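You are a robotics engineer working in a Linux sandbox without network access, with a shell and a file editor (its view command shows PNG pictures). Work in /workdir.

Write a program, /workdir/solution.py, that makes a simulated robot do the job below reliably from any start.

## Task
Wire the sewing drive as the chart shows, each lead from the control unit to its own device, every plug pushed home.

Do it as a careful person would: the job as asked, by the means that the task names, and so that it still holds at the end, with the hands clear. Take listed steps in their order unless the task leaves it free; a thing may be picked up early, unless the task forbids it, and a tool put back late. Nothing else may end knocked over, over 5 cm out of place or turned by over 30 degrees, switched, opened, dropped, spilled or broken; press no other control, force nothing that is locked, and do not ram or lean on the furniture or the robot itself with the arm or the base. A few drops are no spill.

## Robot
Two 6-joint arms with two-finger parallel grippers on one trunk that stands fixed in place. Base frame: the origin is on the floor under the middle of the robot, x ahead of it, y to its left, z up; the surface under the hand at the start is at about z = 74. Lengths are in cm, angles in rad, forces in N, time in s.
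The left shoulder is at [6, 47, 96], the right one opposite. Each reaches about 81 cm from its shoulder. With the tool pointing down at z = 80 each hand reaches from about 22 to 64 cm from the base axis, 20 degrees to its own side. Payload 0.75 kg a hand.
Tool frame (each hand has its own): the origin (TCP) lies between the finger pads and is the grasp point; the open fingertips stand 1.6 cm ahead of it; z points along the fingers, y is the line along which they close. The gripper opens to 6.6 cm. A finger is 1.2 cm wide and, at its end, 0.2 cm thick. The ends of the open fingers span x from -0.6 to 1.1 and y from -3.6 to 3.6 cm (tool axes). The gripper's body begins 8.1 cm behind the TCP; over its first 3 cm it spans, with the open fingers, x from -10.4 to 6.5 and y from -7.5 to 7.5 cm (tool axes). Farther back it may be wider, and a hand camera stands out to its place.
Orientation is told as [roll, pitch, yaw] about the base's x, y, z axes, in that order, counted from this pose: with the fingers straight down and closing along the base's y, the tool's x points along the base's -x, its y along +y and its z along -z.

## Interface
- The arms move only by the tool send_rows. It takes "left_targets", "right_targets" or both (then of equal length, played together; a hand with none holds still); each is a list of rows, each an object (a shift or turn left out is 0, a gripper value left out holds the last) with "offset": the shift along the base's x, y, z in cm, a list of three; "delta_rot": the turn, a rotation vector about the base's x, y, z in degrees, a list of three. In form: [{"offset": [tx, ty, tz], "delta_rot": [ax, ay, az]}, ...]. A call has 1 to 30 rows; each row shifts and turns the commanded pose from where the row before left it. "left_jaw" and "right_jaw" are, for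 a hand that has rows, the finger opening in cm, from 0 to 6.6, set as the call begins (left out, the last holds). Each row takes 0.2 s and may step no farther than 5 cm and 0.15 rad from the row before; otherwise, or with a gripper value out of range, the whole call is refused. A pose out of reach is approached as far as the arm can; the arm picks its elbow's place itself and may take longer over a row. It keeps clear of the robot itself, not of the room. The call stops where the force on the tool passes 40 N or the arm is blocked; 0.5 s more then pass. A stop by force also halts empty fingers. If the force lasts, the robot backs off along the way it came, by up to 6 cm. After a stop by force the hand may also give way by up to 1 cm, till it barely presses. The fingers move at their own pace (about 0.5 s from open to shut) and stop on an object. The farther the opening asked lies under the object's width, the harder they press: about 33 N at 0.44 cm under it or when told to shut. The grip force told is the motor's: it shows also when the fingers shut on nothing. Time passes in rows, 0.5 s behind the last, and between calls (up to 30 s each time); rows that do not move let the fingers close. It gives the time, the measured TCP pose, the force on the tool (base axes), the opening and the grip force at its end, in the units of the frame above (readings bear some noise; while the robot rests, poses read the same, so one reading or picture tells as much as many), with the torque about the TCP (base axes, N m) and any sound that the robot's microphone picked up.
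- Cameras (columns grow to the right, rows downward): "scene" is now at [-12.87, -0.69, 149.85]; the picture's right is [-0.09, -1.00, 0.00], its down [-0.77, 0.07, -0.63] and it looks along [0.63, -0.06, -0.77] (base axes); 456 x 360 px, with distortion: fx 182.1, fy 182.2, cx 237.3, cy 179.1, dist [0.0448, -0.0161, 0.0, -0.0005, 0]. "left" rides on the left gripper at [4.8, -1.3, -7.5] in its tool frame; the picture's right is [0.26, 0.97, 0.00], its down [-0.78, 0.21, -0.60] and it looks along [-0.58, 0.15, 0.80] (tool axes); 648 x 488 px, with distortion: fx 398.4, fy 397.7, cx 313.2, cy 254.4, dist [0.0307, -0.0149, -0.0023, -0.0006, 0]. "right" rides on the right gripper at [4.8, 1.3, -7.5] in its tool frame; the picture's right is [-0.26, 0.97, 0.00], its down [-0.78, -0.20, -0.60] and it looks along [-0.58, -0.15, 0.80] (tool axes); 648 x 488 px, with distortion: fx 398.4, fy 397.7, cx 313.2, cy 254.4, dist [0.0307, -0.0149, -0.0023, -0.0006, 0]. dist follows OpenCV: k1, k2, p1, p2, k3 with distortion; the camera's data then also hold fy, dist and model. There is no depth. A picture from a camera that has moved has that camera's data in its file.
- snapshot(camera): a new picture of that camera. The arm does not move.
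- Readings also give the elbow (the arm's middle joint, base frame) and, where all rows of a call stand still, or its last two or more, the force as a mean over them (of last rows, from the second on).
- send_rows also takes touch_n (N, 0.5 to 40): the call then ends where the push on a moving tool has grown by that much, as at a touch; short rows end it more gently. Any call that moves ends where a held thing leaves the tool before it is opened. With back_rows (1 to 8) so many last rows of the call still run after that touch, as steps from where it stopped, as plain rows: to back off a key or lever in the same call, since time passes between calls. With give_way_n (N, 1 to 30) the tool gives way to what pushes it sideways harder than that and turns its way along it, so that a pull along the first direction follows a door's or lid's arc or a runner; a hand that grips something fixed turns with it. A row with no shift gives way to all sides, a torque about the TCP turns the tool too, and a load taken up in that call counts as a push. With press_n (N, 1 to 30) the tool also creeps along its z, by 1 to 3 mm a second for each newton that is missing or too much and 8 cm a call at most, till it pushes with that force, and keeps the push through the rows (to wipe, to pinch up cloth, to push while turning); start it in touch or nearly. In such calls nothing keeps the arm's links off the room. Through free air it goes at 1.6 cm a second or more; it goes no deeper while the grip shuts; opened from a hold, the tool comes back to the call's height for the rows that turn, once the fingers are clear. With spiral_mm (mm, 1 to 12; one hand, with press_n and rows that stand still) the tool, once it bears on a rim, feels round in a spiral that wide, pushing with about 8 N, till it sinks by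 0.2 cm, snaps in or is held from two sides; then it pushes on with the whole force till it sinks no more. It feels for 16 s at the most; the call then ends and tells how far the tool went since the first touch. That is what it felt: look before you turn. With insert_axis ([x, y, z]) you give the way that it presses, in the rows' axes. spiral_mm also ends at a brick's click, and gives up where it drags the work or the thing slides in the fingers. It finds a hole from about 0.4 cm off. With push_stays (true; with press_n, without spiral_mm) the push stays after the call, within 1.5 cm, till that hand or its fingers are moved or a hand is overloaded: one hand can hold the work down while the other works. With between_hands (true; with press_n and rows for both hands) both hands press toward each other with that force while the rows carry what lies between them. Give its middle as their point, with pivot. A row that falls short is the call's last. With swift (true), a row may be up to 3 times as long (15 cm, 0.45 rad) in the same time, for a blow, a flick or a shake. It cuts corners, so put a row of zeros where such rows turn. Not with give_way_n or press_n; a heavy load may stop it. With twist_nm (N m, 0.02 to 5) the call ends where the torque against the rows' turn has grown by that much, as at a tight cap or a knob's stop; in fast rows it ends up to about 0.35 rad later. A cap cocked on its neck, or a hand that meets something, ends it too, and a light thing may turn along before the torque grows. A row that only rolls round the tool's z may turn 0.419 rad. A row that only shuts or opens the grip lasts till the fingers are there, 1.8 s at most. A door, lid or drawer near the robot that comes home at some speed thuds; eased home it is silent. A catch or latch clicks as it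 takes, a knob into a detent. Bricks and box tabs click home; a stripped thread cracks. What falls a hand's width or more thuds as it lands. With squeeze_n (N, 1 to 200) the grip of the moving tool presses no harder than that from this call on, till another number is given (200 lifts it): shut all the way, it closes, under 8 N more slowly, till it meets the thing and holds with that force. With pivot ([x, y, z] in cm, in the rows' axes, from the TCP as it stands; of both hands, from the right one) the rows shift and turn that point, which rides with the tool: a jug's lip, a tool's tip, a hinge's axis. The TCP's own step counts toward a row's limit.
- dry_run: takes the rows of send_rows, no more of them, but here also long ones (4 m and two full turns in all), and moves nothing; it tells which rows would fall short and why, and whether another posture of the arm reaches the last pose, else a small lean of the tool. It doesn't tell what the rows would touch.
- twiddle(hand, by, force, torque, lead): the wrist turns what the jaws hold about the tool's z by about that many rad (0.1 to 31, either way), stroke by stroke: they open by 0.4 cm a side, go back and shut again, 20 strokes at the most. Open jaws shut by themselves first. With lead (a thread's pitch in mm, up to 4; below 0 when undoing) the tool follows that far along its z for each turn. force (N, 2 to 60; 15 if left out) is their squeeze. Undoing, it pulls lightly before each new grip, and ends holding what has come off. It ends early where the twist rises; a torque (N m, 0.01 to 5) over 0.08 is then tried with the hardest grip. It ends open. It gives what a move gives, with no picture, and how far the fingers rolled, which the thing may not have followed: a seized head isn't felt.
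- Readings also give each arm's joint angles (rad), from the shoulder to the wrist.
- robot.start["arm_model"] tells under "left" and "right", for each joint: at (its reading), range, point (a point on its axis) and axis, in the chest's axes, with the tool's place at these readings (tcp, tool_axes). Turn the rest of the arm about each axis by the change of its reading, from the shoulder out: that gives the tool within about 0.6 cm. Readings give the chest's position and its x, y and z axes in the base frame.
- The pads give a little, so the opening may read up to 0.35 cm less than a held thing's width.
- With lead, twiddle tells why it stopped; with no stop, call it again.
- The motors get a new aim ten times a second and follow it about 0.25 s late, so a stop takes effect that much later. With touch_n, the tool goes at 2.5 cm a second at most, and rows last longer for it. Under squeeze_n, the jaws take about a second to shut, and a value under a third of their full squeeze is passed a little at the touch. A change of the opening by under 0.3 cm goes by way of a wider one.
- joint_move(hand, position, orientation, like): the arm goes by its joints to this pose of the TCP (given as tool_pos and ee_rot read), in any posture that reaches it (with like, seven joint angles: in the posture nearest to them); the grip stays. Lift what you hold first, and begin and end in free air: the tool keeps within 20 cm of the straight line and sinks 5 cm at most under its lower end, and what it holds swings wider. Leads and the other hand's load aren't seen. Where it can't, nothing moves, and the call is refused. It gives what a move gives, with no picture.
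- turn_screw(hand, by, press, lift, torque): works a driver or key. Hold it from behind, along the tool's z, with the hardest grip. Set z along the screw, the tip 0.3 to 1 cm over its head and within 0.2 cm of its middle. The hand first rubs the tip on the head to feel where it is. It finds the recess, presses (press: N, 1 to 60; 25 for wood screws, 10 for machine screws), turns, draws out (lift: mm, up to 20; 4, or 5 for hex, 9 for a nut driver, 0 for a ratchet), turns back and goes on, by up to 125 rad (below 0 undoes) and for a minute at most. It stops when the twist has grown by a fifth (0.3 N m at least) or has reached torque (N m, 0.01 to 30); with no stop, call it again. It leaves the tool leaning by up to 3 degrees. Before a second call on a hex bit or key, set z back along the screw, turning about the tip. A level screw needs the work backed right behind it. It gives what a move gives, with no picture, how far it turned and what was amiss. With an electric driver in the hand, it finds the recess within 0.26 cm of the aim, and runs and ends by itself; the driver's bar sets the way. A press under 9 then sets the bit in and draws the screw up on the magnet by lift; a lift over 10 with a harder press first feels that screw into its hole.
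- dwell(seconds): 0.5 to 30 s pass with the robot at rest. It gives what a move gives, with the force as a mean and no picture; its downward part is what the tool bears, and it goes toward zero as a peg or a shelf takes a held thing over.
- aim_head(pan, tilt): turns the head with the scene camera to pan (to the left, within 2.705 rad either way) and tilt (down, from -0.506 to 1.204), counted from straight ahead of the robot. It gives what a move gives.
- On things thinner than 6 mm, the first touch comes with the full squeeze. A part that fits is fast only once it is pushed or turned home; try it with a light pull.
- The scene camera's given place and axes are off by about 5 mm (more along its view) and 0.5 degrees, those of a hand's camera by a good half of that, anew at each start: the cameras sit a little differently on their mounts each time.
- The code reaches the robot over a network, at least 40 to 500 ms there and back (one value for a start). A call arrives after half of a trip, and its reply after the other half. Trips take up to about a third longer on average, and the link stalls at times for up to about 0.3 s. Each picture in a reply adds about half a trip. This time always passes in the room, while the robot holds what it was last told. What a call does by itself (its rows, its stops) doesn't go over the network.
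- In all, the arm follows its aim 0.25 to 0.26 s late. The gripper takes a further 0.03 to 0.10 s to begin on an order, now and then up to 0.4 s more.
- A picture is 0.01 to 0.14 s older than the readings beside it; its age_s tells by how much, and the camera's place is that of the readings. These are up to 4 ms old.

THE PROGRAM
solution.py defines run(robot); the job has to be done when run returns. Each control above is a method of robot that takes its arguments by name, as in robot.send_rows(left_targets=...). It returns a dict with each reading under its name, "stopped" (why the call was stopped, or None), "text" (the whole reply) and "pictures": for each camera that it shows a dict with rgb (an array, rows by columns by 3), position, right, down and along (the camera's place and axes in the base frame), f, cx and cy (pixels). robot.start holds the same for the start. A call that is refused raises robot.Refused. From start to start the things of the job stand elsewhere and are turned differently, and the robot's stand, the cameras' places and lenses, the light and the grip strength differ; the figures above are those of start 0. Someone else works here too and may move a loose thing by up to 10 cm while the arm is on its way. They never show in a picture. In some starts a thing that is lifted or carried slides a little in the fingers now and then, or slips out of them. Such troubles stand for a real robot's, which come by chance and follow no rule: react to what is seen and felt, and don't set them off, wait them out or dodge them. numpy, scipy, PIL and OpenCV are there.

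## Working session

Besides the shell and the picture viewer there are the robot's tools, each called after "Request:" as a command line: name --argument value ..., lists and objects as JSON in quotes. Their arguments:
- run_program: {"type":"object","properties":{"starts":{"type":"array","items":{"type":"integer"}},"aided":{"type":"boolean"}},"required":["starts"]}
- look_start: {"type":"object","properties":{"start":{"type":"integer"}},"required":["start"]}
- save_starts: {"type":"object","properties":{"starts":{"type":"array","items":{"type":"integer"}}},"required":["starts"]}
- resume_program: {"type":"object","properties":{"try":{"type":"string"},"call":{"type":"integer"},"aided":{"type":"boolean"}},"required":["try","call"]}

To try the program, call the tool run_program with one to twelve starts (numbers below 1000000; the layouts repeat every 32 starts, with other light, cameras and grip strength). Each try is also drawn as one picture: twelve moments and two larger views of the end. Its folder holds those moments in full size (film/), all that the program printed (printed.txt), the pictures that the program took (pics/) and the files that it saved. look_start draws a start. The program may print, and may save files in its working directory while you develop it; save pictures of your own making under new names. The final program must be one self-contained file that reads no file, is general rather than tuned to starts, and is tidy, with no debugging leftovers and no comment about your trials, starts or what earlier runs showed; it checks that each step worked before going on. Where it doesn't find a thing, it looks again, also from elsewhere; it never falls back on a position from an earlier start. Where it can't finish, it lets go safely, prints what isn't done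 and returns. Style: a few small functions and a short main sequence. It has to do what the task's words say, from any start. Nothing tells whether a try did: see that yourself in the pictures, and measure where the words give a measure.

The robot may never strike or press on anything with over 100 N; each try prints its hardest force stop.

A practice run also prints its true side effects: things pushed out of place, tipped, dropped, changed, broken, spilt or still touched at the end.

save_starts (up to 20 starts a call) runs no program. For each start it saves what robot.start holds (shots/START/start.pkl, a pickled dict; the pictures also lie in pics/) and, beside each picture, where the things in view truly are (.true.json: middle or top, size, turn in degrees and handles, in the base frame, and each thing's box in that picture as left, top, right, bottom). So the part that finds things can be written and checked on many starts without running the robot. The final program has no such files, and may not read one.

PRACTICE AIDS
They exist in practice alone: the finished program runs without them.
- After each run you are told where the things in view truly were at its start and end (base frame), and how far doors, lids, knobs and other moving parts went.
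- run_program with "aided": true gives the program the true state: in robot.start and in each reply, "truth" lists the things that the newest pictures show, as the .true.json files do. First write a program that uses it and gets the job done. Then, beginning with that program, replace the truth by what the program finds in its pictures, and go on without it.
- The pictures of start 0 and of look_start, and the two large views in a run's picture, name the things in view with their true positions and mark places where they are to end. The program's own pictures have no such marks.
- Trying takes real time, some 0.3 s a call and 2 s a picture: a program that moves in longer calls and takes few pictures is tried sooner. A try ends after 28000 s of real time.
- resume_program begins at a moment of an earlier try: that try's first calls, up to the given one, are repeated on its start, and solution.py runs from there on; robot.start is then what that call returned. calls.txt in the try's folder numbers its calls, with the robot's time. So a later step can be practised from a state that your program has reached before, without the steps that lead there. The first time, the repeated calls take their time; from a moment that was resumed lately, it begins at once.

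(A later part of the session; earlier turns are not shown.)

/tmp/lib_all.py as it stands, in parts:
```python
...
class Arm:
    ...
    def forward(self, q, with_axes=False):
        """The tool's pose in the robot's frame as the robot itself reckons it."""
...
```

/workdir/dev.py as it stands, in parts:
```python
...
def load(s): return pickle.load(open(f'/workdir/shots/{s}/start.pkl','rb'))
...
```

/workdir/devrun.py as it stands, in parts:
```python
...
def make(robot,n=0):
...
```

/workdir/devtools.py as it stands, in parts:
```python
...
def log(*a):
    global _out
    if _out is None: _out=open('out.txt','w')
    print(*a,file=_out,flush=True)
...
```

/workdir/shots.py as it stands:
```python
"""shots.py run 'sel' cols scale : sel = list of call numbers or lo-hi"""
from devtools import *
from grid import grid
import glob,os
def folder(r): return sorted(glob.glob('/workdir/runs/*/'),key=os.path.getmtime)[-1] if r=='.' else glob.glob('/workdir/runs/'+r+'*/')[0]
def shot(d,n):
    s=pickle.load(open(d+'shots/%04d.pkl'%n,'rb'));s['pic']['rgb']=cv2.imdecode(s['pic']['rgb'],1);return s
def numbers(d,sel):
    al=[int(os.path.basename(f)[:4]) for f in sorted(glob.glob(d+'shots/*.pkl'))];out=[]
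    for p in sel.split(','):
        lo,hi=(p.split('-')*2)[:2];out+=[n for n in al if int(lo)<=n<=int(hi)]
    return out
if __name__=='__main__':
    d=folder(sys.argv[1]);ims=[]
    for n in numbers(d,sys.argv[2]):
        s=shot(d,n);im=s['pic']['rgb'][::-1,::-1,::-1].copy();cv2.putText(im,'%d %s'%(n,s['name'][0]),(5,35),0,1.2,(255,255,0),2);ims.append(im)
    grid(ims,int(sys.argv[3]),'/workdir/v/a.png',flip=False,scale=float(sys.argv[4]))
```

```bash
cd /workdir && cat src/d_arm.py devrun.py ev.sh rng.sh ed.py; cat solution.py
```

```text
# ---------------------------------------------------------------- arms

ALONG_FOREARM = np.array([[0, 0, -1], [0, 1, 0], [1, 0, 0]], float)   # wrist axes in the tool frame
# Expected errors: the six joints' zeros, the arm's base on the bench, the camera on the hand.
ERROR_SIZES = np.array([0.03, 0.01, 0.01, 0.06, 0.04, 0.06] + [3, 8, 0.4, 0.008, 0.008, 0.03]
                       + [0.25, 0.25, 0.45, 0.005, 0.005, 0.005])
JOINT_RANGES = np.array([[-3.0, 0.1, 0.55, -2.2, 0.2, -3.04], [3.0, 2.0, 2.7, 2.2, 2.18, 3.04]])
# How far each joint's command has to swing before a joint that turns back moves again.
DEAD_BANDS = np.array([0.005, 0.029, 0.013, 0.005, 0.009, 0.005])
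JOINT_STIFFNESS = np.array([7000, 17500, 17500, 3500, 5500, 2000])   # N cm / rad
BENCH_GUESS = np.array([50.0, -2.0, 74.0])   # in the robot's frame; only aims the first look
PLATFORM_X, PLATFORM_Z = 17.5, 87.0   # the hand has to stay ahead of or above the robot's own platform
OPEN = 6.6
SHORTFALLS = ("out of reach", "commanded pose is now the measured")


def camera_of(picture):
    axes = np.array([picture["right"], picture["down"], picture["along"]], float).T
    return pose(picture["position"], Rotation.from_matrix(axes).as_matrix())


class Arm:
    """One arm, calibrated against the bench from its own pictures as it works.

    Its joints are: waist, rise of the upper arm, bend of the elbow and the wrist's roll, bend and twist.
    """

    def __init__(self, robot, name):
        self.robot, self.name, self.side = robot, name, 1 if name == "left" else -1
        model = robot.start["arm_model"][name]
        shoulder, elbow, wrist = np.array(model["point"])[[1, 3, 5]]
        self.shoulder = shoulder + robot.start["chest position"]
        self.upper, self.fore, self.hand = np.linalg.norm([elbow - shoulder, wrist - elbow, model["tcp"] - wrist], axis=1)
        self.read(robot.start)
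        self.command = self.forward(self.q)
        self.plain_mount = inverse(self.command) @ camera_of(robot.start["pictures"][name])
        self.bench_guess = BENCH_GUESS.copy()
        self.errors, self.spread = np.zeros(18), np.diag(ERROR_SIZES ** 2)
        self.sightings = []
        self.wanted, self.way, self.lead = self.q, np.zeros(6), np.zeros(6)
        self.wood = None

    def forward(self, q, with_axes=False):
        """The tool's pose in the robot's frame as the robot itself reckons it."""
        waist = turn(q[0] * Z)
        elbow = self.shoulder + self.upper * (waist @ turn(-q[1] * Y))[:, 0]
        forearm = waist @ turn((q[2] - q[1]) * Y)
        wrist = elbow + self.fore * forearm[:, 0]
        rolled = forearm @ turn(q[3] * X)
        hand = rolled @ turn(q[4] * Y) @ turn(q[5] * X)
        T = pose(wrist + self.hand * hand[:, 0], hand @ ALONG_FOREARM.T)
        if not with_axes:
            return T
        return (T, np.array([self.shoulder, self.shoulder, elbow, wrist, wrist, wrist]),
                np.array([Z, -waist[:, 1], waist[:, 1], forearm[:, 0], rolled[:, 1], hand[:, 0]]))

    def backward(self, T):
        """The joints for a pose in the robot's frame, or for a stack of poses."""
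        x, y, z = np.moveaxis(T[..., :3, 3] - self.hand * T[..., :3, 2] - self.shoulder, -1, 0)
        cosine = (x * x + y * y + z * z - self.upper ** 2 - self.fore ** 2) / (2 * self.upper * self.fore)
        waist, bend = np.arctan2(y, x), np.arccos(np.clip(cosine, -1, 1))
        rise = np.arctan2(z, np.hypot(x, y)) + np.arctan2(self.fore * np.sin(bend), self.upper + self.fore * np.cos(bend))
        along = np.stack([np.cos(waist), np.sin(waist), np.tan(rise - bend)], -1) * np.cos(rise - bend)[..., None]
        across = np.stack([-np.sin(waist), np.cos(waist), 0 * waist], -1)
        W = np.stack([along, across, np.cross(along, across)], -2) @ T[..., :3, :3] @ ALONG_FOREARM
        return np.stack([waist, rise, bend, np.arctan2(W[..., 1, 0], -W[..., 2, 0]),
                         np.arccos(np.clip(W[..., 0, 0], -1, 1)), np.arctan2(W[..., 0, 1], W[..., 0, 2])], -1)

    def base(self):
        """The robot's frame in the bench frame, as this arm's pictures have it."""
        return nudged(pose(self.shoulder - self.bench_guess), self.errors[6:12]) @ pose(-self.shoulder)

    def mount(self):
        return self.plain_mount @ nudged(np.eye(4), self.errors[12:])

    def tool(self, q=None):
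        return self.base() @ self.forward((self.q if q is None else q) + self.errors[:6])

    def joints_for(self, T):
        q = self.backward(inverse(self.base()) @ T) - self.errors[:6]
        q[..., 5] = wrap(q[..., 5])
        return q

    def room(self, T):
        """How far, in rad, the joints stay from their limits at this pose; nearness to the platform counts alike."""
        q = self.joints_for(T)
        x, _, z = np.moveaxis((inverse(self.base()) @ T)[..., :3, :] @ HAND_CORNERS.T, -2, 0)
        return np.minimum(np.minimum(q - JOINT_RANGES[0], JOINT_RANGES[1] - q).min(-1),
                          0.15 * np.maximum(x - PLATFORM_X, z - PLATFORM_Z).min(-1))

    def camera_model(self, q):
        """The camera's pose at these joints, and how each of the errors moves it."""
        base = self.base()
        T, points, axes = self.forward(q + self.errors[:6], True)
        camera = base @ T @ self.mount()
        points, axes = apply(base, points), axes @ base[:3, :3].T
        J = np.zeros((6, 18))
        J[:, :6] = np.c_[np.cross(axes, camera[:3, 3] - points), axes].T
        J[:, 6:12] = np.eye(6)
        J[:3, 9:12] = np.cross(np.eye(3), camera[:3, 3] - points[0]).T
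        J[:3, 12:15] = J[3:, 15:] = camera[:3, :3]
        return camera, J

    def calibrate(self):
        """Fits the errors to all sightings of the bench; those near the present posture count most."""
        for round_ in range(4):
            A, b = np.diag(ERROR_SIZES ** -2.0), -self.errors / ERROR_SIZES ** 2
            for q, seen, information in self.sightings:
                camera, J = self.camera_model(q)
                far = min(np.linalg.norm((q - self.q) * [2, 2, 1, 0.5, 0.5, 0.5]), 1.5)
                noise = np.diag([0.015 + 0.04 * far] * 3 + [0.001 + 0.001 * far] * 3) ** 2
                W, miss = np.linalg.solve(np.eye(6) + information @ noise, information), gap(seen, camera)
                if round_ > 1:
                    W = W / (1 + miss @ W @ miss / 12)
                A, b = A + J.T @ W @ J, b + J.T @ W @ miss
            self.errors = self.errors + np.linalg.solve(A, b)
        self.spread = np.linalg.inv(A)

    def read(self, reply):
        axes = Rotation.from_euler("xyz", reply[self.name + "_ee_rot"]).as_matrix() @ DOWN
        self.q = self.backward(pose(reply[self.name + "_tool_pos"], axes))
        self.opening = reply[self.name + "_width"]
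        self.force = np.array(reply[self.name + "_wrist_force"], float)
        self.reply = reply

    def holds(self):
        return self.opening > 0.2 and self.reply[self.name + "_grip_force"] > 5

    def look(self):
        """Takes a picture; what it shows of the bench improves the calibration."""
        picture = self.robot.snapshot(camera=self.name)["pictures"][self.name]
        self.q = self.backward(camera_of(picture) @ inverse(self.plain_mount))
        camera, J = self.camera_model(self.q)
        view = View(picture, camera, self.mount(), self.opening, 4 if len(self.sightings) > 4 else 10)
        sighting = locate_camera(DRIVE_EDGES, view, J @ self.spread @ J.T)
        if sighting:
            self.sightings.append((self.q, *sighting))
            self.calibrate()
            view.camera = self.camera_model(self.q)[0]
        view.located = sighting is not None
        wood = wood_colour(view)
        self.wood = self.wood if wood is None else wood
        view.shares = None if self.wood is None else colour_shares(view.rgb, self.wood)
        return view

    def send(self, commands, opening=None):
        """Plays these commanded poses as rows; returns why the robot stopped short, if it did."""
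        rows, jaw = [], {} if opening is None else {self.name + "_jaw": float(opening)}
        elbow_step = 0.03 if self.holds() else 0.06
        for T in commands:
            step, bend = gap(T, self.command), abs(self.backward(T)[2] - self.backward(self.command)[2])
            parts = int(max(np.linalg.norm(step[:3]) / 4.9, np.linalg.norm(step[3:]) / 0.145, bend / elbow_step)) + 1
            rows += [{"offset": (step[:3] / parts).tolist(), "delta_rot": np.degrees(step[3:] / parts).tolist()}] * parts
            self.command = T
        for first in range(0, len(rows), 30):
            try:
                self.read(self.robot.send_rows(**{self.name + "_targets": rows[first:first + 30]}, **jaw))
                stopped = self.reply["stopped"] or next((words for words in SHORTFALLS if words in self.reply["text"]), None)
            except self.robot.Refused as refusal:
                stopped = str(refusal)
            if stopped:
                self.command = self.forward(self.q)
                return stopped
        return None

    def grip(self, opening):
        self.send([self.command] * 3, opening)

    def take_up_friction(self, change):
        """Lets the command lead the joints that this change moves by their friction; tells which those are."""
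        moving = np.abs(change) > 0.002
        way = np.where(moving, np.sign(change), self.way)
        self.lead, self.way = self.lead + (way - self.way) * DEAD_BANDS / 2, way
        return moving

    def follow(self, path, learning=1.0, opening=None):
        """Moves the tool through these poses, and learns from what it lags at the end."""
        commands, q = [], self.q if learning == 1 else self.wanted
        for T in path:
            self.wanted = self.joints_for(T)
            q = np.where(self.take_up_friction(self.wanted - q), self.wanted, q)
            commands.append(self.forward(self.wanted + self.lead))
        stopped = self.send(commands, opening)
        if stopped or apart(self.tool(), path[-1]) > 3.5:
            self.way, self.lead = np.zeros(6), np.zeros(6)
            if np.linalg.norm(self.force) < 25:
                self.command = self.forward(self.q)
            raise Trouble(f"the {self.name} arm fell short: {stopped or 'something holds it back'}")
        self.lead = self.lead + learning * np.clip(wrap(self.wanted - self.q), -0.03, 0.03)

    def go(self, goal, stride=1.5):
        self.follow(line(self.tool(), goal, stride))

    def glide(self, start, goal, stride):
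        """Moves along a line in short steps, making up for the error after each."""
        for T in line(start, goal, stride):
            self.follow([T], learning=0.45)

    def swing(self, start, goal, stride):
        """Poses from start to goal with the joints turning evenly and the height changing evenly."""
        first, last = self.joints_for(start), self.joints_for(goal)
        count = int(max(np.linalg.norm(goal[:3, 3] - start[:3, 3]), 25 * np.abs(last - first).max()) / stride) + 1
        shares = np.arange(1, count + 1) / count
        poses = [self.tool(first + s * (last - first)) for s in shares]
        return [shifted(T, (s * goal[2, 3] + (1 - s) * start[2, 3] - T[2, 3]) * Z) for s, T in zip(shares, poses)]

    def push(self, goal, force):
        """Aims at goal and bears on along the bench's x with about this force; the joints are not alike in stiffness."""
        q = self.joints_for(goal)
        self.take_up_friction(self.joints_for(shifted(goal, 0.3 * np.sign(force) * X)) - q)
        T, points, axes = self.forward(q, True)
        torques = np.cross(axes, apply(T, (0, 0, 1.3)) - points) @ self.base()[0, :3] * force
        return self.send([self.forward(q + self.lead + torques / JOINT_STIFFNESS)])

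    def relax(self):
        self.lead, self.way = self.lead - self.way * DEAD_BANDS / 2, np.zeros(6)
        self.send([self.forward(self.q + self.lead)])


"""dev wrapper: logging, shots, checkpoints"""
from devtools import *
import devtools,os,traceback,gzip
ORIG={0:(48,-7),1:(48,3),2:(53,3),4:(53,8)}
def make(robot,n=0):
    L=load_lib();robot=Spy(robot,n);t0=time.time();st={'o':None,'arm':None}
    L.note=lambda *a: log(robot.n,*[('%.2f'%x if isinstance(x,(float,np.floating)) else x) for x in a])
    L.brief=lambda T:'(%.1f %.1f %.1f yaw %d)'%(*T[:3,3],np.degrees(np.arctan2(T[1,0],T[0,0])))
    def origin():
        for t in robot.truth or []:
            if t['name']=='wiring chart': st['o']=(np.array(t['centre']),np.radians(t['yaw']+90))
        if st['o'] is None: return None
        c,y=st['o'];return L.pose(c*[1,1,0]+74*L.Z,L.turn(y*L.Z))@L.pose((-17.4,4.5,0))
    def truth_gap(p):
        B=origin()
        if B is None: return ''
        tip={'yellow':3,'green':3,'white':.95,'red':.9,'blue':1.3}[p.colour]
        c=[L.inverse(B)@L.pose(t['centre'],L.turn(np.radians(t['yaw']+90)*L.Z)@L.turn(np.radians(t['tilt']-90)*L.Y))@L.pose(((1-tip)/2,0,0)) for t in robot.truth if t['name']==p.colour+' plug']
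        if not c: return 'no truth'
        T=min(c,key=lambda T:L.apart(T,p.pose));D=L.inverse(T)@p.pose
        return 'vs truth %s pitch %.1f yaw %.1f'%(D[:3,3],-np.degrees(D[2,0]),np.degrees(D[1,0]))
    L.truth_gap=truth_gap
    def peek(tag,e):
        r=robot.snapshot(camera='scene');B=origin();os.makedirs('peeks',exist_ok=True)
        cv2.imwrite('peeks/%04d_%s.png'%(robot.n,tag),r['pictures']['scene']['rgb'][...,::-1])
        if B is None: return tag
        out=[]
        for t in robot.truth or []:
            if t['name'].endswith('plug'):
                c=L.apply(L.inverse(B),t['centre'])
                if e is None or t['name'][:-5]==e.colour or (c[2]>1.6 and not (abs(c[2]-3.2)<.3 and c[0]>-2.7)): out.append('%s(%.1f %.1f %.1f y%d t%d)'%(t['name'][0],*c,L.wrap(np.radians(t['yaw']+90))*57.3,t['tilt']))
        return 'PEEK %s %s %s'%(tag,e and e.arm.force.round(),' '.join(out))
    L.peek=peek
    look=L.Arm.look;os.makedirs('shots',exist_ok=True)
    def look2(a,*k,**kw):
        c0=a.camera_model(a.q)[0];v=look(a,*k,**kw);origin()
        log(robot.n,'   look',a.name,v.located,L.brief(a.tool()),'jump',(L.gap(v.camera,c0)*[1,1,1,57,57,57]),'rt %d'%(time.time()-t0))
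        pickle.dump(dict(n=robot.n,name=a.name,pic={**robot.pic,'rgb':cv2.imencode('.png',robot.pic['rgb'])[1]},camera=v.camera,mount=a.mount(),tool=a.tool(),opening=a.opening,truth=robot.truth,q=a.q,wood=a.wood,bench=origin()),open('shots/%04d.pkl'%robot.n,'wb'))
        return v
    L.Arm.look=look2
    choose=L.Workplace.choose_job
    def choose2(p):
        pickle.dump(p,gzip.open('ck_%d.pkl'%robot.n,'wb',1));log(robot.n,'CHECKPOINT cpu %d'%time.process_time())
        j=choose(p);log(robot.n,'   plugs',[(q.colour[0],L.brief(q.pose),round(float(q.score),2)) for q in p.table.plugs]);return j
    L.Workplace.choose_job=choose2
    return L,robot
def run(robot):
    L,robot=make(robot)
    try: L.run(robot)
    except Exception: log(traceback.format_exc());raise
def resume(robot,run_,n):
    L,robot=make(robot,n)
    p=pickle.load(gzip.open('/workdir/runs/%s/ck_%d.pkl'%(run_,n),'rb'))
    for a in p.arms: a.robot=robot
    return L,robot,p
#!/bin/bash
for d in runs/$1*; do echo "== $d"; grep -E "${3:-JOB|TROUBLE|HOME|route|Trace|Error|TEXT}" $d/out.txt | sed -E 's/ lean -?0.0//; s/ +/ /g; s/ PEEK done \[[^]]*\]//; s/spot False //; s/ 0\.[78] yaw/ y/g; s/the (left|right) arm fell short/short/; s/; the commanded pose.*//' | cut -c1-${2:-150}; done
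#!/bin/bash
awk -v a=$2 -v b=$3 '$1>=a && $1<=b' runs/$1*/out.txt | cut -c1-${4:-170}
def sub(f,a,b):
    f='/workdir/src/'+f if '/' not in f else f
    s=open(f).read();assert s.count(a)==1,(f,a,s.count(a));open(f,'w').write(s.replace(a,b))
import os
os.environ['OPENBLAS_NUM_THREADS']='1'
import sys; sys.path.insert(0,'/workdir')
from devrun import *
def run(robot):
    L,robot=make(robot);choose=L.Workplace.choose_job
    L.Workplace.choose_job=lambda p: L.NO_JOB if len(p.undone())<=7 else choose(p)
    try: L.run(robot)
    except Exception: log(traceback.format_exc());raise
```

```bash
cd /workdir && grep -h -B3 -A3 "meet the robot" runs/01*/out.txt | cut -c1-260 | head -40; python -c "
import pickle,glob
s=pickle.load(open(sorted(glob.glob('shots/*/start.pkl'))[0],'rb'))
m=s['arm_model']['right'];print(m['range'],m['at'],m['point'],m['tcp'])"; cat devtools.py t21.py
```

```text
-50 -90 0 room [ 0.71  0.34  0.3   0.27  0.23  0.19  0.15  0.11  0.08  0.04 -0.   -0.04 -0.1 ] right hand would fall short: row 9, 10, 11, 12, 13 (row 9: the arm would meet the robot's body; short by 0.7 cm and 0.0 rad; no clear posture reaches the last pose f
-50 -90 20 room [ 0.73  0.44  0.41  0.38  0.35  0.32  0.29  0.25  0.18  0.11  0.04 -0.02 -0.08] right hand would fall short: row 9, 10, 11, 12, 13 (row 9: the arm would meet the robot's body; short by 1.3 cm and 0.0 rad; no clear posture reaches the last pose 
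-50 -90 40 room [ 0.82  0.44  0.39  0.33  0.28  0.22  0.16  0.1   0.03 -0.03 -0.1  -0.03  0.04] right hand would fall short: row 9, 10, 11, 12, 13 (row 9: the arm would meet the robot's body; short by 1.4 cm and 0.0 rad; no clear posture reaches the last pose 
-50 -45 0 room [ 0.71  0.34  0.3   0.27  0.23  0.19  0.15  0.11  0.08  0.04 -0.   -0.04 -0.1 ] right hand would fall short: row 10, 11, 12, 13 (row 10: the arm would meet the robot's body; short by 1.9 cm and 0.0 rad; no clear posture reaches the last pose fro
-50 -45 20 room [ 0.55  0.11  0.09  0.08  0.07  0.07  0.07  0.07  0.   -0.06 -0.13 -0.19 -0.26] right hand would fall short: row 9, 10, 11, 12, 13 (row 9: the arm would meet the robot's body; short by 2.0 cm and 0.0 rad; no clear posture reaches the last pose 
-50 -45 40 room [ 0.49  0.19  0.11  0.02 -0.06 -0.05  0.04  0.   -0.05 -0.1  -0.14 -0.17 -0.19] right hand would fall short: row 6, 7, 8, 9, 10, 11, 12, 13 (row 6: joint 6 at its end (1 is at the shoulder); short by 1.8 cm and 0.0 rad; no clear posture reaches
-50 0 0 room [ 0.71  0.34  0.3   0.27  0.23  0.19  0.15  0.11  0.08  0.04 -0.   -0.04 -0.1 ] right hand would fall short: row 10, 11, 12, 13 (row 10: the arm would meet the robot's body; short by 1.7 cm and 0.0 rad; no clear posture reaches the last pose from 
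-50 0 20 room [ 0.4  -0.16 -0.15 -0.31 -0.49 -0.57 -0.62 -0.64 -0.65 -0.64 -0.63 -0.59 -0.53] right hand would fall short: row 8, 9, 10, 11, 12, 13 (row 8: the arm would meet the robot's body; short by 0.9 cm and 0.0 rad; no clear posture reaches the last pose
-50 0 40 room [-0.07 -0.77 -0.77 -0.76 -0.75 -0.73 -0.7  -0.66 -0.59 -0.47 -0.28 -0.26 -0.24] right hand would fall short: row 4, 5, 6, 7, 8, 9, 10, 11, 12, 13 (row 4: joint 6 at its end (1 is at the shoulder); short by 2.2 cm and 0.017 rad; no clear posture r
-50 45 0 room [ 0.71  0.34  0.3   0.27  0.23  0.19  0.15  0.11  0.08  0.04 -0.   -0.04 -0.1 ] right hand would fall short: row 10, 11, 12, 13 (row 10: the arm would meet the robot's body; short by 1.8 cm and 0.0 rad; no clear posture reaches the last pose from
-50 45 20 room [ 0.62  0.19  0.17  0.16  0.15  0.14  0.14  0.13  0.07  0.01 -0.04 -0.09 -0.13] right hand would fall short: row 9, 10, 11, 12, 13 (row 9: the arm would meet the robot's body; short by 1.8 cm and 0.0 rad; no clear posture reaches the last pose f
-50 45 40 room [ 0.57  0.3   0.22  0.15  0.07  0.   -0.07 -0.06  0.02  0.05  0.02  0.   -0.01] right hand would fall short: row 7, 8, 9, 10, 11, 12, 13 (row 7: the arm would meet the robot's body; short by 0.4 cm and 0.0 rad; no clear posture reaches the last 
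-50 90 0 room [ 0.71  0.34  0.3   0.27  0.23  0.19  0.15  0.11  0.08  0.04 -0.   -0.04 -0.1 ] right hand would fall short: row 9, 10, 11, 12, 13 (row 9: the arm would meet the robot's body; short by 0.5 cm and 0.0 rad; no clear posture reaches the last pose fr
-50 90 20 room [0.77 0.51 0.48 0.45 0.42 0.4  0.37 0.31 0.25 0.19 0.13 0.08 0.03] right hand would fall short: row 9, 10, 11, 12, 13 (row 9: the arm would meet the robot's body; short by 0.8 cm and 0.0 rad; no clear posture reaches the last pose from here)
-50 90 40 room [ 0.74  0.43  0.38  0.33  0.29  0.24  0.19  0.15  0.1   0.06  0.01 -0.03 -0.06] right hand would fall short: row 9, 10, 11, 12, 13 (row 9: the arm would meet the robot's body; short by 1.2 cm and 0.0 rad; no clear posture reaches the last pose f
-35 -90 0 room [0.76 0.39 0.35 0.31 0.27 0.24 0.2  0.17 0.14 0.11 0.08 0.05 0.02] right hand would fall short: row 10, 11, 12, 13 (row 10: the arm would meet the robot's body; short by 1.9 cm and 0.0 rad; no clear posture reaches the last pose from here)
-35 -90 20 room [0.83 0.63 0.59 0.55 0.5  0.46 0.41 0.37 0.32 0.27 0.22 0.17 0.13] right hand would fall short: row 9, 10, 11, 12, 13 (row 9: the arm would meet the robot's body; short by 1.3 cm and 0.0 rad; no clear posture reaches the last pose from here)
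-35 -90 40 room [0.65 0.42 0.38 0.34 0.3  0.26 0.22 0.19 0.15 0.12 0.08 0.05 0.02] right hand would fall short: row 9, 10, 11, 12, 13 (row 9: the arm would meet the robot's body; short by 1.4 cm and 0.0 rad; no clear posture reaches the last pose from here)
-35 -45 0 room [0.76 0.39 0.35 0.31 0.27 0.24 0.2  0.17 0.14 0.11 0.08 0.05 0.02] right hand would fall short: row 10, 11, 12, 13 (row 10: the arm would meet the robot's body; short by 2.2 cm and 0.0 rad; no clear posture reaches the last pose from here)
-35 -45 20 room [0.72 0.33 0.32 0.3  0.29 0.28 0.28 0.27 0.27 0.24 0.2  0.17 0.15] right hand would fall short: row 9, 10, 11, 12, 13 (row 9: the arm would meet the robot's body; short by 2.1 cm and 0.0 rad; no clear posture reaches the last pose from here)
-35 -45 40 room [0.75 0.47 0.41 0.35 0.3  0.25 0.21 0.16 0.13 0.09 0.06 0.04 0.02] right hand would fall short: row 7, 8, 9, 10, 11, 12, 13 (row 7: the arm would meet the robot's body; short by 0.4 cm and 0.0 rad; no clear posture reaches the last pose from he
-35 0 0 room [0.76 0.39 0.35 0.31 0.27 0.24 0.2  0.17 0.14 0.11 0.08 0.05 0.02] right hand would fall short: row 11, 12, 13 (row 11: the arm would meet the robot's body; short by 0.7 cm and 0.0 rad; no clear posture reaches the last pose from here)
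-35 0 20 room [ 0.45 -0.02 -0.03 -0.03 -0.02 -0.    0.02  0.04  0.06  0.06  0.03 -0.01 -0.03] right hand would fall short: row 8, 9, 10, 11, 12, 13 (row 8: the arm would meet the robot's body; short by 0.9 cm and 0.0 rad; no clear posture reaches the last pose
-35 0 40 room [ 0.16 -0.25 -0.24 -0.22 -0.19 -0.14 -0.09 -0.02  0.02 -0.   -0.01 -0.01 -0.  ] right hand would fall short: row 5, 6, 7, 8, 9, 10, 11, 12, 13 (row 5: joint 6 at its end (1 is at the shoulder); short by 1.1 cm and 0.0 rad; no clear posture reache
-35 45 0 room [0.76 0.39 0.35 0.31 0.27 0.24 0.2  0.17 0.14 0.11 0.08 0.05 0.02] right hand would fall short: row 10, 11, 12, 13 (row 10: the arm would meet the robot's body; short by 2.1 cm and 0.0 rad; no clear posture reaches the last pose from here)
-35 45 20 room [ 0.48  0.01 -0.02 -0.04 -0.05 -0.05 -0.05 -0.29 -0.49 -0.66 -0.8  -0.94 -0.8 ] right hand would fall short: row 9, 10, 11, 12, 13 (row 9: the arm would meet the robot's body; short by 1.8 cm and 0.0 rad; no clear posture reaches the last pose f
-35 45 40 room [ 0.26 -0.12 -0.19 -0.26 -0.33 -0.39 -0.45 -0.52 -0.59 -0.67 -0.78 -0.94 -0.64] right hand would fall short: row 6, 7, 8, 9, 10, 11, 12, 13 (row 6: joint 6 at its end (1 is at the shoulder); short by 1.8 cm and 0.0 rad; no clear posture reaches 
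-35 90 0 room [0.76 0.39 0.35 0.31 0.27 0.24 0.2  0.17 0.14 0.11 0.08 0.05 0.02] right hand would fall short: row 10, 11, 12, 13 (row 10: the arm would meet the robot's body; short by 1.7 cm and 0.0 rad; no clear posture reaches the last pose from here)
-35 90 20 room [ 0.74  0.36  0.33  0.29  0.26  0.23  0.2   0.18  0.16  0.12  0.06 -0.01 -0.07] right hand would fall short: row 9, 10, 11, 12, 13 (row 9: the arm would meet the robot's body; short by 0.8 cm and 0.0 rad; no clear posture reaches the last pose f
-35 90 40 room [ 0.8   0.48  0.41  0.35  0.28  0.2   0.12  0.04 -0.06 -0.04  0.05 -0.01 -0.07] right hand would fall short: row 9, 10, 11, 12, 13 (row 9: the arm would meet the robot's body; short by 1.2 cm and 0.0 rad; no clear posture reaches the last pose f
-20 -90 0 room [0.8  0.55 0.52 0.49 0.45 0.43 0.4  0.37 0.35 0.33 0.31 0.29 0.25] right hand would fall short: row 10, 11, 12, 13 (row 10: the arm would meet the robot's body; short by 1.9 cm and 0.0 rad; no clear posture reaches the last pose from here)
-20 -90 20 room [0.63 0.51 0.47 0.43 0.4  0.36 0.32 0.29 0.25 0.21 0.17 0.13 0.09] right hand would fall short: row 9, 10, 11, 12, 13 (row 9: the arm would meet the robot's body; short by 1.3 cm and 0.0 rad; no clear posture reaches the last pose from here)
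-20 -90 40 room [0.39 0.36 0.38 0.34 0.31 0.27 0.24 0.2  0.17 0.14 0.11 0.08 0.05] right hand would fall short: row 9, 10, 11, 12, 13 (row 9: the arm would meet the robot's body; short by 1.4 cm and 0.0 rad; no clear posture reaches the last pose from here)
-20 -45 0 room [0.89 0.55 0.52 0.49 0.45 0.43 0.4  0.37 0.35 0.33 0.31 0.29 0.28] right hand would fall short: row 10, 11, 12, 13 (row 10: the arm would meet the robot's body; short by 2.2 cm and 0.0 rad; no clear posture reaches the last pose from here)
-20 -45 20 room [0.91 0.61 0.6  0.59 0.58 0.57 0.56 0.56 0.55 0.55 0.55 0.55 0.51] right hand would fall short: row 9, 10, 11, 12, 13 (row 9: the arm would meet the robot's body; short by 2.1 cm and 0.0 rad; no clear posture reaches the last pose from here)
-20 -45 40 room [0.84 0.56 0.58 0.6  0.56 0.52 0.49 0.45 0.42 0.39 0.36 0.33 0.3 ] right hand would fall short: row 7, 8, 9, 10, 11, 12, 13 (row 7: the arm would meet the robot's body; short by 0.4 cm and 0.0 rad; no clear posture reaches the last pose from he
-20 0 0 room [0.89 0.55 0.52 0.49 0.45 0.43 0.4  0.37 0.35 0.33 0.31 0.29 0.28] right hand would fall short: row 11, 12, 13 (row 11: the arm would meet the robot's body; short by 0.8 cm and 0.0 rad; no clear posture reaches the last pose from here)
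-20 0 20 room [0.62 0.24 0.23 0.23 0.22 0.22 0.23 0.23 0.24 0.25 0.26 0.28 0.29] right hand would fall short: row 8, 9, 10, 11, 12, 13 (row 8: the arm would meet the robot's body; short by 0.7 cm and 0.0 rad; no clear posture reaches the last pose from here)
-20 0 40 room [0.45 0.35 0.37 0.39 0.42 0.43 0.4  0.38 0.35 0.34 0.32 0.31 0.31] right hand would fall short: row 8, 9, 10, 11, 12, 13 (row 8: the arm would meet the robot's body; short by 2.0 cm and 0.0 rad; no clear posture reaches the last pose from here)
-20 45 0 room [0.89 0.55 0.52 0.49 0.45 0.43 0.4  0.37 0.35 0.33 0.31 0.29 0.28] right hand would fall short: row 10, 11, 12, 13 (row 10: the arm would meet the robot's body; short by 2.1 cm and 0.0 rad; no clear posture reaches the last pose from here)
[[-3.05433, 3.05433], [-1.81514, 1.22173], [0.0, 0.0], [0.03491, 3.10669], [-3.05433, 3.05433], [-1.8326, 2.19911], [-3.05433, 3.05433]] [0.67422, -0.01972, 0.0, 1.60204, -0.00017, 1.57376, 0.67143] [[6.0, -47.0, -4.8], [6.0, -47.0, 0.0], [6.0, -47.0, 0.0], [10.19, -43.65, 30.11], [25.81, -31.17, 29.88], [33.62, -24.92, 29.77], [33.5, -25.02, 19.29]] [33.41, -25.11, 9.79]
import sys,pickle,numpy as np,cv2,time
np.set_printoptions(precision=2,suppress=True,linewidth=220)
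def load_lib(parts='abcdefgh'):
    import glob,types
    m=types.ModuleType('lib');sys.modules['lib']=m
    src=''.join(open(f).read() for f in sorted(glob.glob('/workdir/src/*.py')) if f.split('/')[-1][0] in parts)
    import os
    if not os.path.exists('/tmp/lib_all.py') or open('/tmp/lib_all.py').read()!=src: open('/tmp/lib_all.py','w').write(src)
    exec(compile(src,'/tmp/lib_all.py','exec'),m.__dict__);return m
class Spy:
    """records calls and the newest truth"""
    def __init__(s,robot,n=0): s.r=robot;s.start=robot.start;s.Refused=robot.Refused;s.n=n;s.truth=robot.start.get('truth');s.pic=None
    def __getattr__(s,k):
        if k.startswith('__'): raise AttributeError(k)
        def f(**a):
            s.n+=1;r=getattr(s.r,k)(**a)
            odd=[l for l in r.get('text','').split('\n') if l.strip() and not l.startswith(('left_','right_','chest','t:','head pan','stops so far','heard: snap')) and 'joints allow' not in l]
            if odd and k=='send_rows':
                log(s.n,'   TEXT',' | '.join(odd)[:400])
            if r.get('truth'): s.truth=r['truth']
            if r.get('pictures'): s.pic=list(r['pictures'].values())[0]
            return r
        return f
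    def __reduce__(s): return (int,(s.n,))
_out=None
def log(*a):
    global _out
    if _out is None: _out=open('out.txt','w')
    print(*a,file=_out,flush=True)
def true_plugs(truth,o,name):
    out=[]
    for t in truth or []:
        if t['name']==name+' plug': out.append((np.array(t['centre'])-o,np.radians(t['yaw']+90),t['tilt']))
    return out
shots=[]
def install(L,robot):
    import atexit
    def look(a,tag='',name=None):
        c0=a.camera_model(a.q)[0];v=a.look()
        log(robot.n,a.name,'LOOK',tag,v.located,'room %.2f'%a.room(a.tool()),'jump',L.gap(v.camera,c0)*[1,1,1,57,57,57],[ (t['centre'],t['yaw'],t['tilt']) for t in robot.truth or [] if t['name']==str(name)+' plug'])
        shots.append(dict(name=a.name,pic=robot.pic,camera=v.camera,mount=a.mount(),tool=a.tool(),opening=a.opening,truth=robot.truth,tag=tag,q=a.q))
        pickle.dump(shots,open('shots.pkl','wb'));return v
    def st(a,goal,tag=''):
        log(robot.n,tag,'t',a.reply['t'],'miss',L.gap(a.tool(),goal)*[1,1,1,57,57,57],'lead',L.gap(a.command,a.forward(a.q))[:3],'F',a.force,'w',a.opening,a.reply['stopped'],[l for l in a.reply['text'].split('\n') if not l.startswith(('left','right','chest','t:'))])
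    return look,st
from shots import *
import gzip
L=load_lib();L.note=lambda *a:None
brief=lambda T:'(%.1f %.1f yaw %d)'%(*T[:2,3],np.degrees(np.arctan2(T[1,0],T[0,0])))
for run in sys.argv[1:]:
    d=folder(run);ck=sorted(glob.glob(d+'ck_*.pkl'),key=lambda f:int(f.split('_')[-1][:-4]))[0]
    p=pickle.load(gzip.open(ck,'rb'));print(run,'base',p.arms[0].base()[:3,3])
    for k in range(14):
        t=time.time();j=p.planner.next_job()
        if j is L.NO_JOB: print('none',p.undone());break
        g=j.grasp;lead=p.leads[g.plug.colour]
        x=''
        if j.socket is not None and j.spot is not None:
            w=L.way_to_hoist(g.arm,lead.shape,g.hold,j.spot[:3,3],j.spot);x=[brief(T@L.pose(axes=L.DOWN))+' p%d'%np.degrees(np.arccos(-T[2,2])) for T in w[1:]],g.arm.room(w),round(p.planner.known[g.arm,j.socket][0],1)
        print('  %.1fs'%(time.time()-t),g.arm.name,g.plug.colour,'cost %.1f grasp %.1f'%(j.cost,g.cost),'p%d'%np.degrees(g.pitch),brief(g.plug.pose),'spot',j.spot is not None and brief(j.spot),'to',j.socket,x)
        p.table.forget(g.plug);p.table.cables[g.plug.colour][:]=False;p.planner.in_hand=lead if j.socket is None else None
        if j.socket is not None:
            lead.home.add(j.socket)
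            if j.spot is not None: p.table.lose(lead)
        if j.spot is not None: p.table.plugs.append(L.Plug(lead.colour,j.spot,1.0))
```

```bash
cd /workdir && grep -n "TEXT" runs/019*/out.txt | cut -c1-330 | head -14
```

```text
runs/019_start3/out.txt:36:61    TEXT left joints allow a turn about the tool's z of: [1.222, -4.712] | stopped in row 9 (left hand): the held thing left the tool; the commanded pose is now the measured one
```

```bash
cd /workdir && ls -d runs/01[6-9]*; grep -n -E "TROUBLE|route" runs/019*/out.txt | cut -c1-260 | head -20
```

```text
runs/016_start4
runs/017_start5
runs/018_start3
runs/018_start5
runs/018_start8
runs/019_start0
runs/019_start3
runs/019_start4
runs/019_start7
runs/019_start0/out.txt:58:85 TROUBLE the right arm fell short: out of reach
runs/019_start0/out.txt:71:102 TROUBLE the right arm fell short: out of reach
runs/019_start0/out.txt:72:103       route 9 -2.48
runs/019_start0/out.txt:73:105       route 9 -2.48
runs/019_start0/out.txt:74:108       route 9 -1.46
runs/019_start0/out.txt:75:109 TROUBLE outside the right arm fell short: out of reach
runs/019_start0/out.txt:77:109       route 9 -0.08
runs/019_start0/out.txt:78:110 TROUBLE outside the right arm fell short: out of reach
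runs/019_start3/out.txt:37:61 TROUBLE the left arm fell short: stopped in row 9 (left hand): the held thing left the tool; the commanded pose is now the measured one
runs/019_start3/out.txt:56:90 TROUBLE the blue plug points the other way
runs/019_start3/out.txt:193:281 TROUBLE the red plug is no longer where it was seen
runs/019_start3/out.txt:201:289 TROUBLE the red plug is no longer where it was seen
runs/019_start3/out.txt:209:297 TROUBLE the red plug is no longer where it was seen
runs/019_start3/out.txt:218:307 TROUBLE the red plug is no longer where it was seen
runs/019_start4/out.txt:75:116 TROUBLE the red plug is no longer where it was seen
```

```bash
cd /workdir && sed -n '44,84p' runs/019_start0/out.txt | cut -c1-230; sed -n '80,112p' runs/019_start0/calls.txt | cut -c1-200
```

```text
69   push 3.50 [-0.49  0.03  0.03 -0.3   0.17 -0.15] [-14.4  -8.3   4.8] None False
70   push 4.84 [-0.43  0.04  0.04 -0.29  0.05 -0.04] [-16.6  -7.6   5.7] None False
71   push 6.02 [-0.4   0.04  0.04 -0.29  0.05 -0.04] [-23.3 -13.2   4.9] None False
72   push 7.77 [-0.09  0.02  0.04 -0.07 -0.5   0.03] [-17.   -7.    1.6] None True
76    look right True (-2.0 -8.3 8.9 yaw 179) jump [ 0.02  0.    0.03  0.04  0.05 -0.08] rt 163
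76 home fit white -8.40 0.68 [-0.06  0.03 -0.    1.82 -0.08 -0.25] vs truth [ 0.01  0.03 -0.  ] pitch 0.9 yaw -0.3
77 HOME white -8.40 PEEK done [ 0.  0. -7.] w(-1.6 -8.4 3.2 y0 t89) w(-24.5 7.4 0.7 y116 t90)
80    look left True (-20.8 8.0 15.9 yaw -178) jump [ 0.04 -0.02  0.06 -0.01  0.15  0.07] rt 172
80 CHECKPOINT cpu 18
80    plugs [('y', '(-7.5 -29.1 0.8 yaw -100)', 0.83), ('y', '(-11.2 -28.6 0.8 yaw 80)', 0.67), ('r', '(-22.0 -23.1 0.7 yaw 109)', 0.81), ('r', '(-18.7 -21.4 0.7 yaw 119)', 0.81), ('b', '(-5.4 12.0 0.7 yaw -120)', 0.84), ('b', '(-
80 JOB right white cost 5.5 grasp 3.9 -0.55 pitch 35  lean -0.0   from (-24.6 7.4 0.8 yaw 119) spot False to -39.50
83    look right False (-24.8 5.3 3.2 yaw -61) jump [-0.04 -0.    0.02  0.06 -0.09 -0.22] rt 182
83 hover fit 0.67 [ 0.11 -0.09 -0.1   2.63 -4.02 -5.32] vs truth [-0.17  0.01 -0.05] pitch -0.5 yaw -1.3
83       ends 0.84 0.99
85 TROUBLE the right arm fell short: out of reach
91    look right False (-25.1 6.8 17.6 yaw -179) jump [ 0.03  0.    0.01 -0.11 -0.14 -0.05] rt 192
91 CHECKPOINT cpu 20
91    plugs [('y', '(-7.5 -29.1 0.8 yaw -100)', 0.83), ('y', '(-11.2 -28.6 0.8 yaw 80)', 0.67), ('r', '(-22.0 -23.1 0.7 yaw 109)', 0.81), ('r', '(-18.7 -21.4 0.7 yaw 119)', 0.81), ('b', '(-5.2 12.0 0.7 yaw -120)', 0.81), ('b', '(-
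91 JOB right white cost 8.6 grasp 5.3 -0.10 pitch 40  lean -0.0   from (-24.6 7.5 0.8 yaw 119) spot False to -39.50
93    look right False (-24.0 6.3 4.6 yaw -60) jump [-0.03  0.01 -0.02  0.03 -0.04 -0.2 ] rt 198
93 hover fit 0.78 [ 0.08 -0.15 -0.14 -0.27 -0.62 -1.98] vs truth [-0.09 -0.   -0.09] pitch 0.5 yaw 0.0
93       ends 0.89 0.89
97 down [ 0.11  0.04  0.06  0.29 -0.09 -0.36]
98 width 1.39
101    look right False (-8.0 -38.7 7.4 yaw -155) jump [ 0.01  0.03 -0.03 -0.05 -0.04  0.03] rt 226
101 hold fit False 0.72 [ 0.03  0.04 -0.09 -0.09 -1.41 -1.38] vs truth [-0.18  0.   -0.07] pitch -2.7 yaw 0.9 1.38
101       ends 1.00 1.00
102 TROUBLE the right arm fell short: out of reach
103       route 9 -2.48
105       route 9 -2.48
108       route 9 -1.46
109 TROUBLE outside the right arm fell short: out of reach
109 CHECKPOINT cpu 21
109       route 9 -0.08
110 TROUBLE outside the right arm fell short: out of reach
110 CHECKPOINT cpu 21
113    look left False (-15.1 48.5 20.3 yaw -179) jump [ 0.02 -0.    0.04  0.09  0.04  0.02] rt 254
115    look left True (-15.0 31.4 20.8 yaw -179) jump [ 0.03 -0.07  0.04  0.07 -0.03  0.18] rt 257
117    look left True (-14.7 13.5 20.6 yaw -179) jump [ 0.01 -0.02  0.    0.04 -0.    0.1 ] rt 262
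120    look right True (-14.6 0.4 20.0 yaw 179) jump [ 0.04  0.03  0.   -0.03 -0.03 -0.06] rt 272
122    look right True (-15.1 -17.3 21.3 yaw 179) jump [-0.   -0.03 -0.04 -0.01  0.03 -0.01] rt 277
80 165.3 s snapshot
81 173.2 s send_rows
82 179.4 s send_rows
83 179.8 s snapshot
84 181.4 s send_rows
85 182.4 s send_rows
86 183.4 s send_rows
87 184.4 s send_rows
88 186.2 s send_rows
89 188.1 s send_rows
90 192.7 s send_rows
91 193.0 s snapshot
92 199.6 s send_rows
93 199.9 s snapshot
94 201.4 s send_rows
95 202.4 s send_rows
96 203.4 s send_rows
97 204.4 s send_rows
98 206.0 s send_rows
99 213.0 s send_rows
100 218.4 s send_rows
101 218.7 s snapshot
102 222.0 s send_rows
103 223.0 s send_rows
104 227.2 s send_rows
105 228.2 s send_rows
106 231.4 s send_rows
107 232.8 s send_rows
108 234.6 s send_rows
109 236.5 s send_rows
110 238.2 s send_rows
111 242.3 s send_rows
112 244.7 s send_rows
```

```bash
cd /workdir && cat > solution.py <<'EOF'
import os
os.environ['OPENBLAS_NUM_THREADS']='1'
import sys; sys.path.insert(0,'/workdir')
from devrun import *
def run(robot):
    L,robot=make(robot);a=L.Arm(robot,'right')
    def rows(qs):
        out=[];T=a.forward(a.q)
        for q in qs:
            N=a.forward(np.array(q));s=L.gap(N,T);T=N
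            out.append(dict(offset=s[:3].tolist(),delta_rot=np.degrees(s[3:]).tolist()))
        return out
    q0=a.q.copy()
    def test(tag,*goals):
        qs=[];q=q0
        for g,n in goals:
            qs+=list(np.linspace(q,g,n+1)[1:]);q=np.array(g)
        r=robot.dry_run(right_targets=rows(qs));log(tag,r['text'][:330])
    for q5 in (0.25,0.5,0.9):
        for s in (1,-1):
            test('q4 %.2f %d rows 15.. = 1.5+0.1k'%(q5,s),([0.1,1.3,1.7,s*1.5,q5,-s*1.5],15),([0.1,1.3,1.7,s*3.0,q5,-s*3.0],15))
    test('q5 rows 15.. = .5-.06k',([0.1,1.3,1.7,0.2,0.5,0],15),([0.1,1.3,1.7,0.2,-0.4,0],15))
EOF
```

```text
(no output)
```

Request:
run_program --starts '[0]' --aided true

```text
start 0: the program ran to its end; ended at 3 s after 7 calls; force stops 0; side effects: none; picture: runs/020_start0/film.png
truly, at the start (base frame, cm): yellow lead middle [39.9, -23.1, 74.3]; yellow plug middle [36.1, -36.6, 74.7], turned 172.0 degrees; yellow plug middle [39.9, -37.1, 74.7], turned 172.0 degrees; red lead middle [32.7, -40.9, 74.3]; red plug middle [25.5, -30.2, 74.7], turned 26.0 degrees; red plug middle [28.9, -28.5, 74.7], turned 25.0 degrees; blue lead middle [45.7, 16.1, 74.3]; blue plug middle [42.0, 4.8, 74.7], turned 147.0 degrees; blue plug middle [45.2, 2.8, 74.7], turned 147.0 degrees; green lead middle [32.2, 25.0, 74.3]; green plug middle [28.0, 38.3, 74.7], turned 10.0 degrees; green plug middle [31.8, 39.0, 74.7], turned 10.0 degrees; white lead middle [31.1, -18.2, 74.3]; white plug middle [37.5, -7.0, 74.7], turned -38.0 degrees; white plug middle [40.5, -9.3, 74.7], turned -38.0 degrees; wiring chart middle [64.9, -11.5, 87.3], turned -90.0 degrees
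truly, at the end (base frame, cm): yellow lead middle [39.9, -23.1, 74.3]; yellow plug middle [36.1, -36.6, 74.7], turned 172.0 degrees; yellow plug middle [39.9, -37.1, 74.7], turned 172.0 degrees; red lead middle [32.7, -40.9, 74.3]; red plug middle [25.5, -30.2, 74.7], turned 26.0 degrees; red plug middle [28.9, -28.5, 74.7], turned 25.0 degrees; blue lead middle [45.7, 16.1, 74.3]; blue plug middle [42.0, 4.8, 74.7], turned 147.0 degrees; blue plug middle [45.2, 2.8, 74.7], turned 147.0 degrees; green lead middle [32.2, 25.0, 74.3]; green plug middle [28.0, 38.3, 74.7], turned 10.0 degrees; green plug middle [31.8, 39.0, 74.7], turned 10.0 degrees; white lead middle [31.1, -18.2, 74.3]; white plug middle [37.5, -7.0, 74.7], turned -38.0 degrees; white plug middle [40.5, -9.3, 74.7], turned -38.0 degrees; wiring chart middle [64.9, -11.5, 87.3], turned -90.0 degrees
```

```bash
cd /workdir && cat runs/020*/out.txt
```

```text
q4 0.25 1 rows 15.. = 1.5+0.1k every row is in reach
q4 0.25 -1 rows 15.. = 1.5+0.1k every row is in reach
q4 0.50 1 rows 15.. = 1.5+0.1k every row is in reach
q4 0.50 -1 rows 15.. = 1.5+0.1k every row is in reach
q4 0.90 1 rows 15.. = 1.5+0.1k every row is in reach
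q4 0.90 -1 rows 15.. = 1.5+0.1k every row is in reach
q5 rows 15.. = .5-.06k right hand would fall short: row 24 (row 24: the arm can't take that pose from this posture; short by 1.1 cm and 0.052 rad; another posture of the arm reaches the last pose)
```

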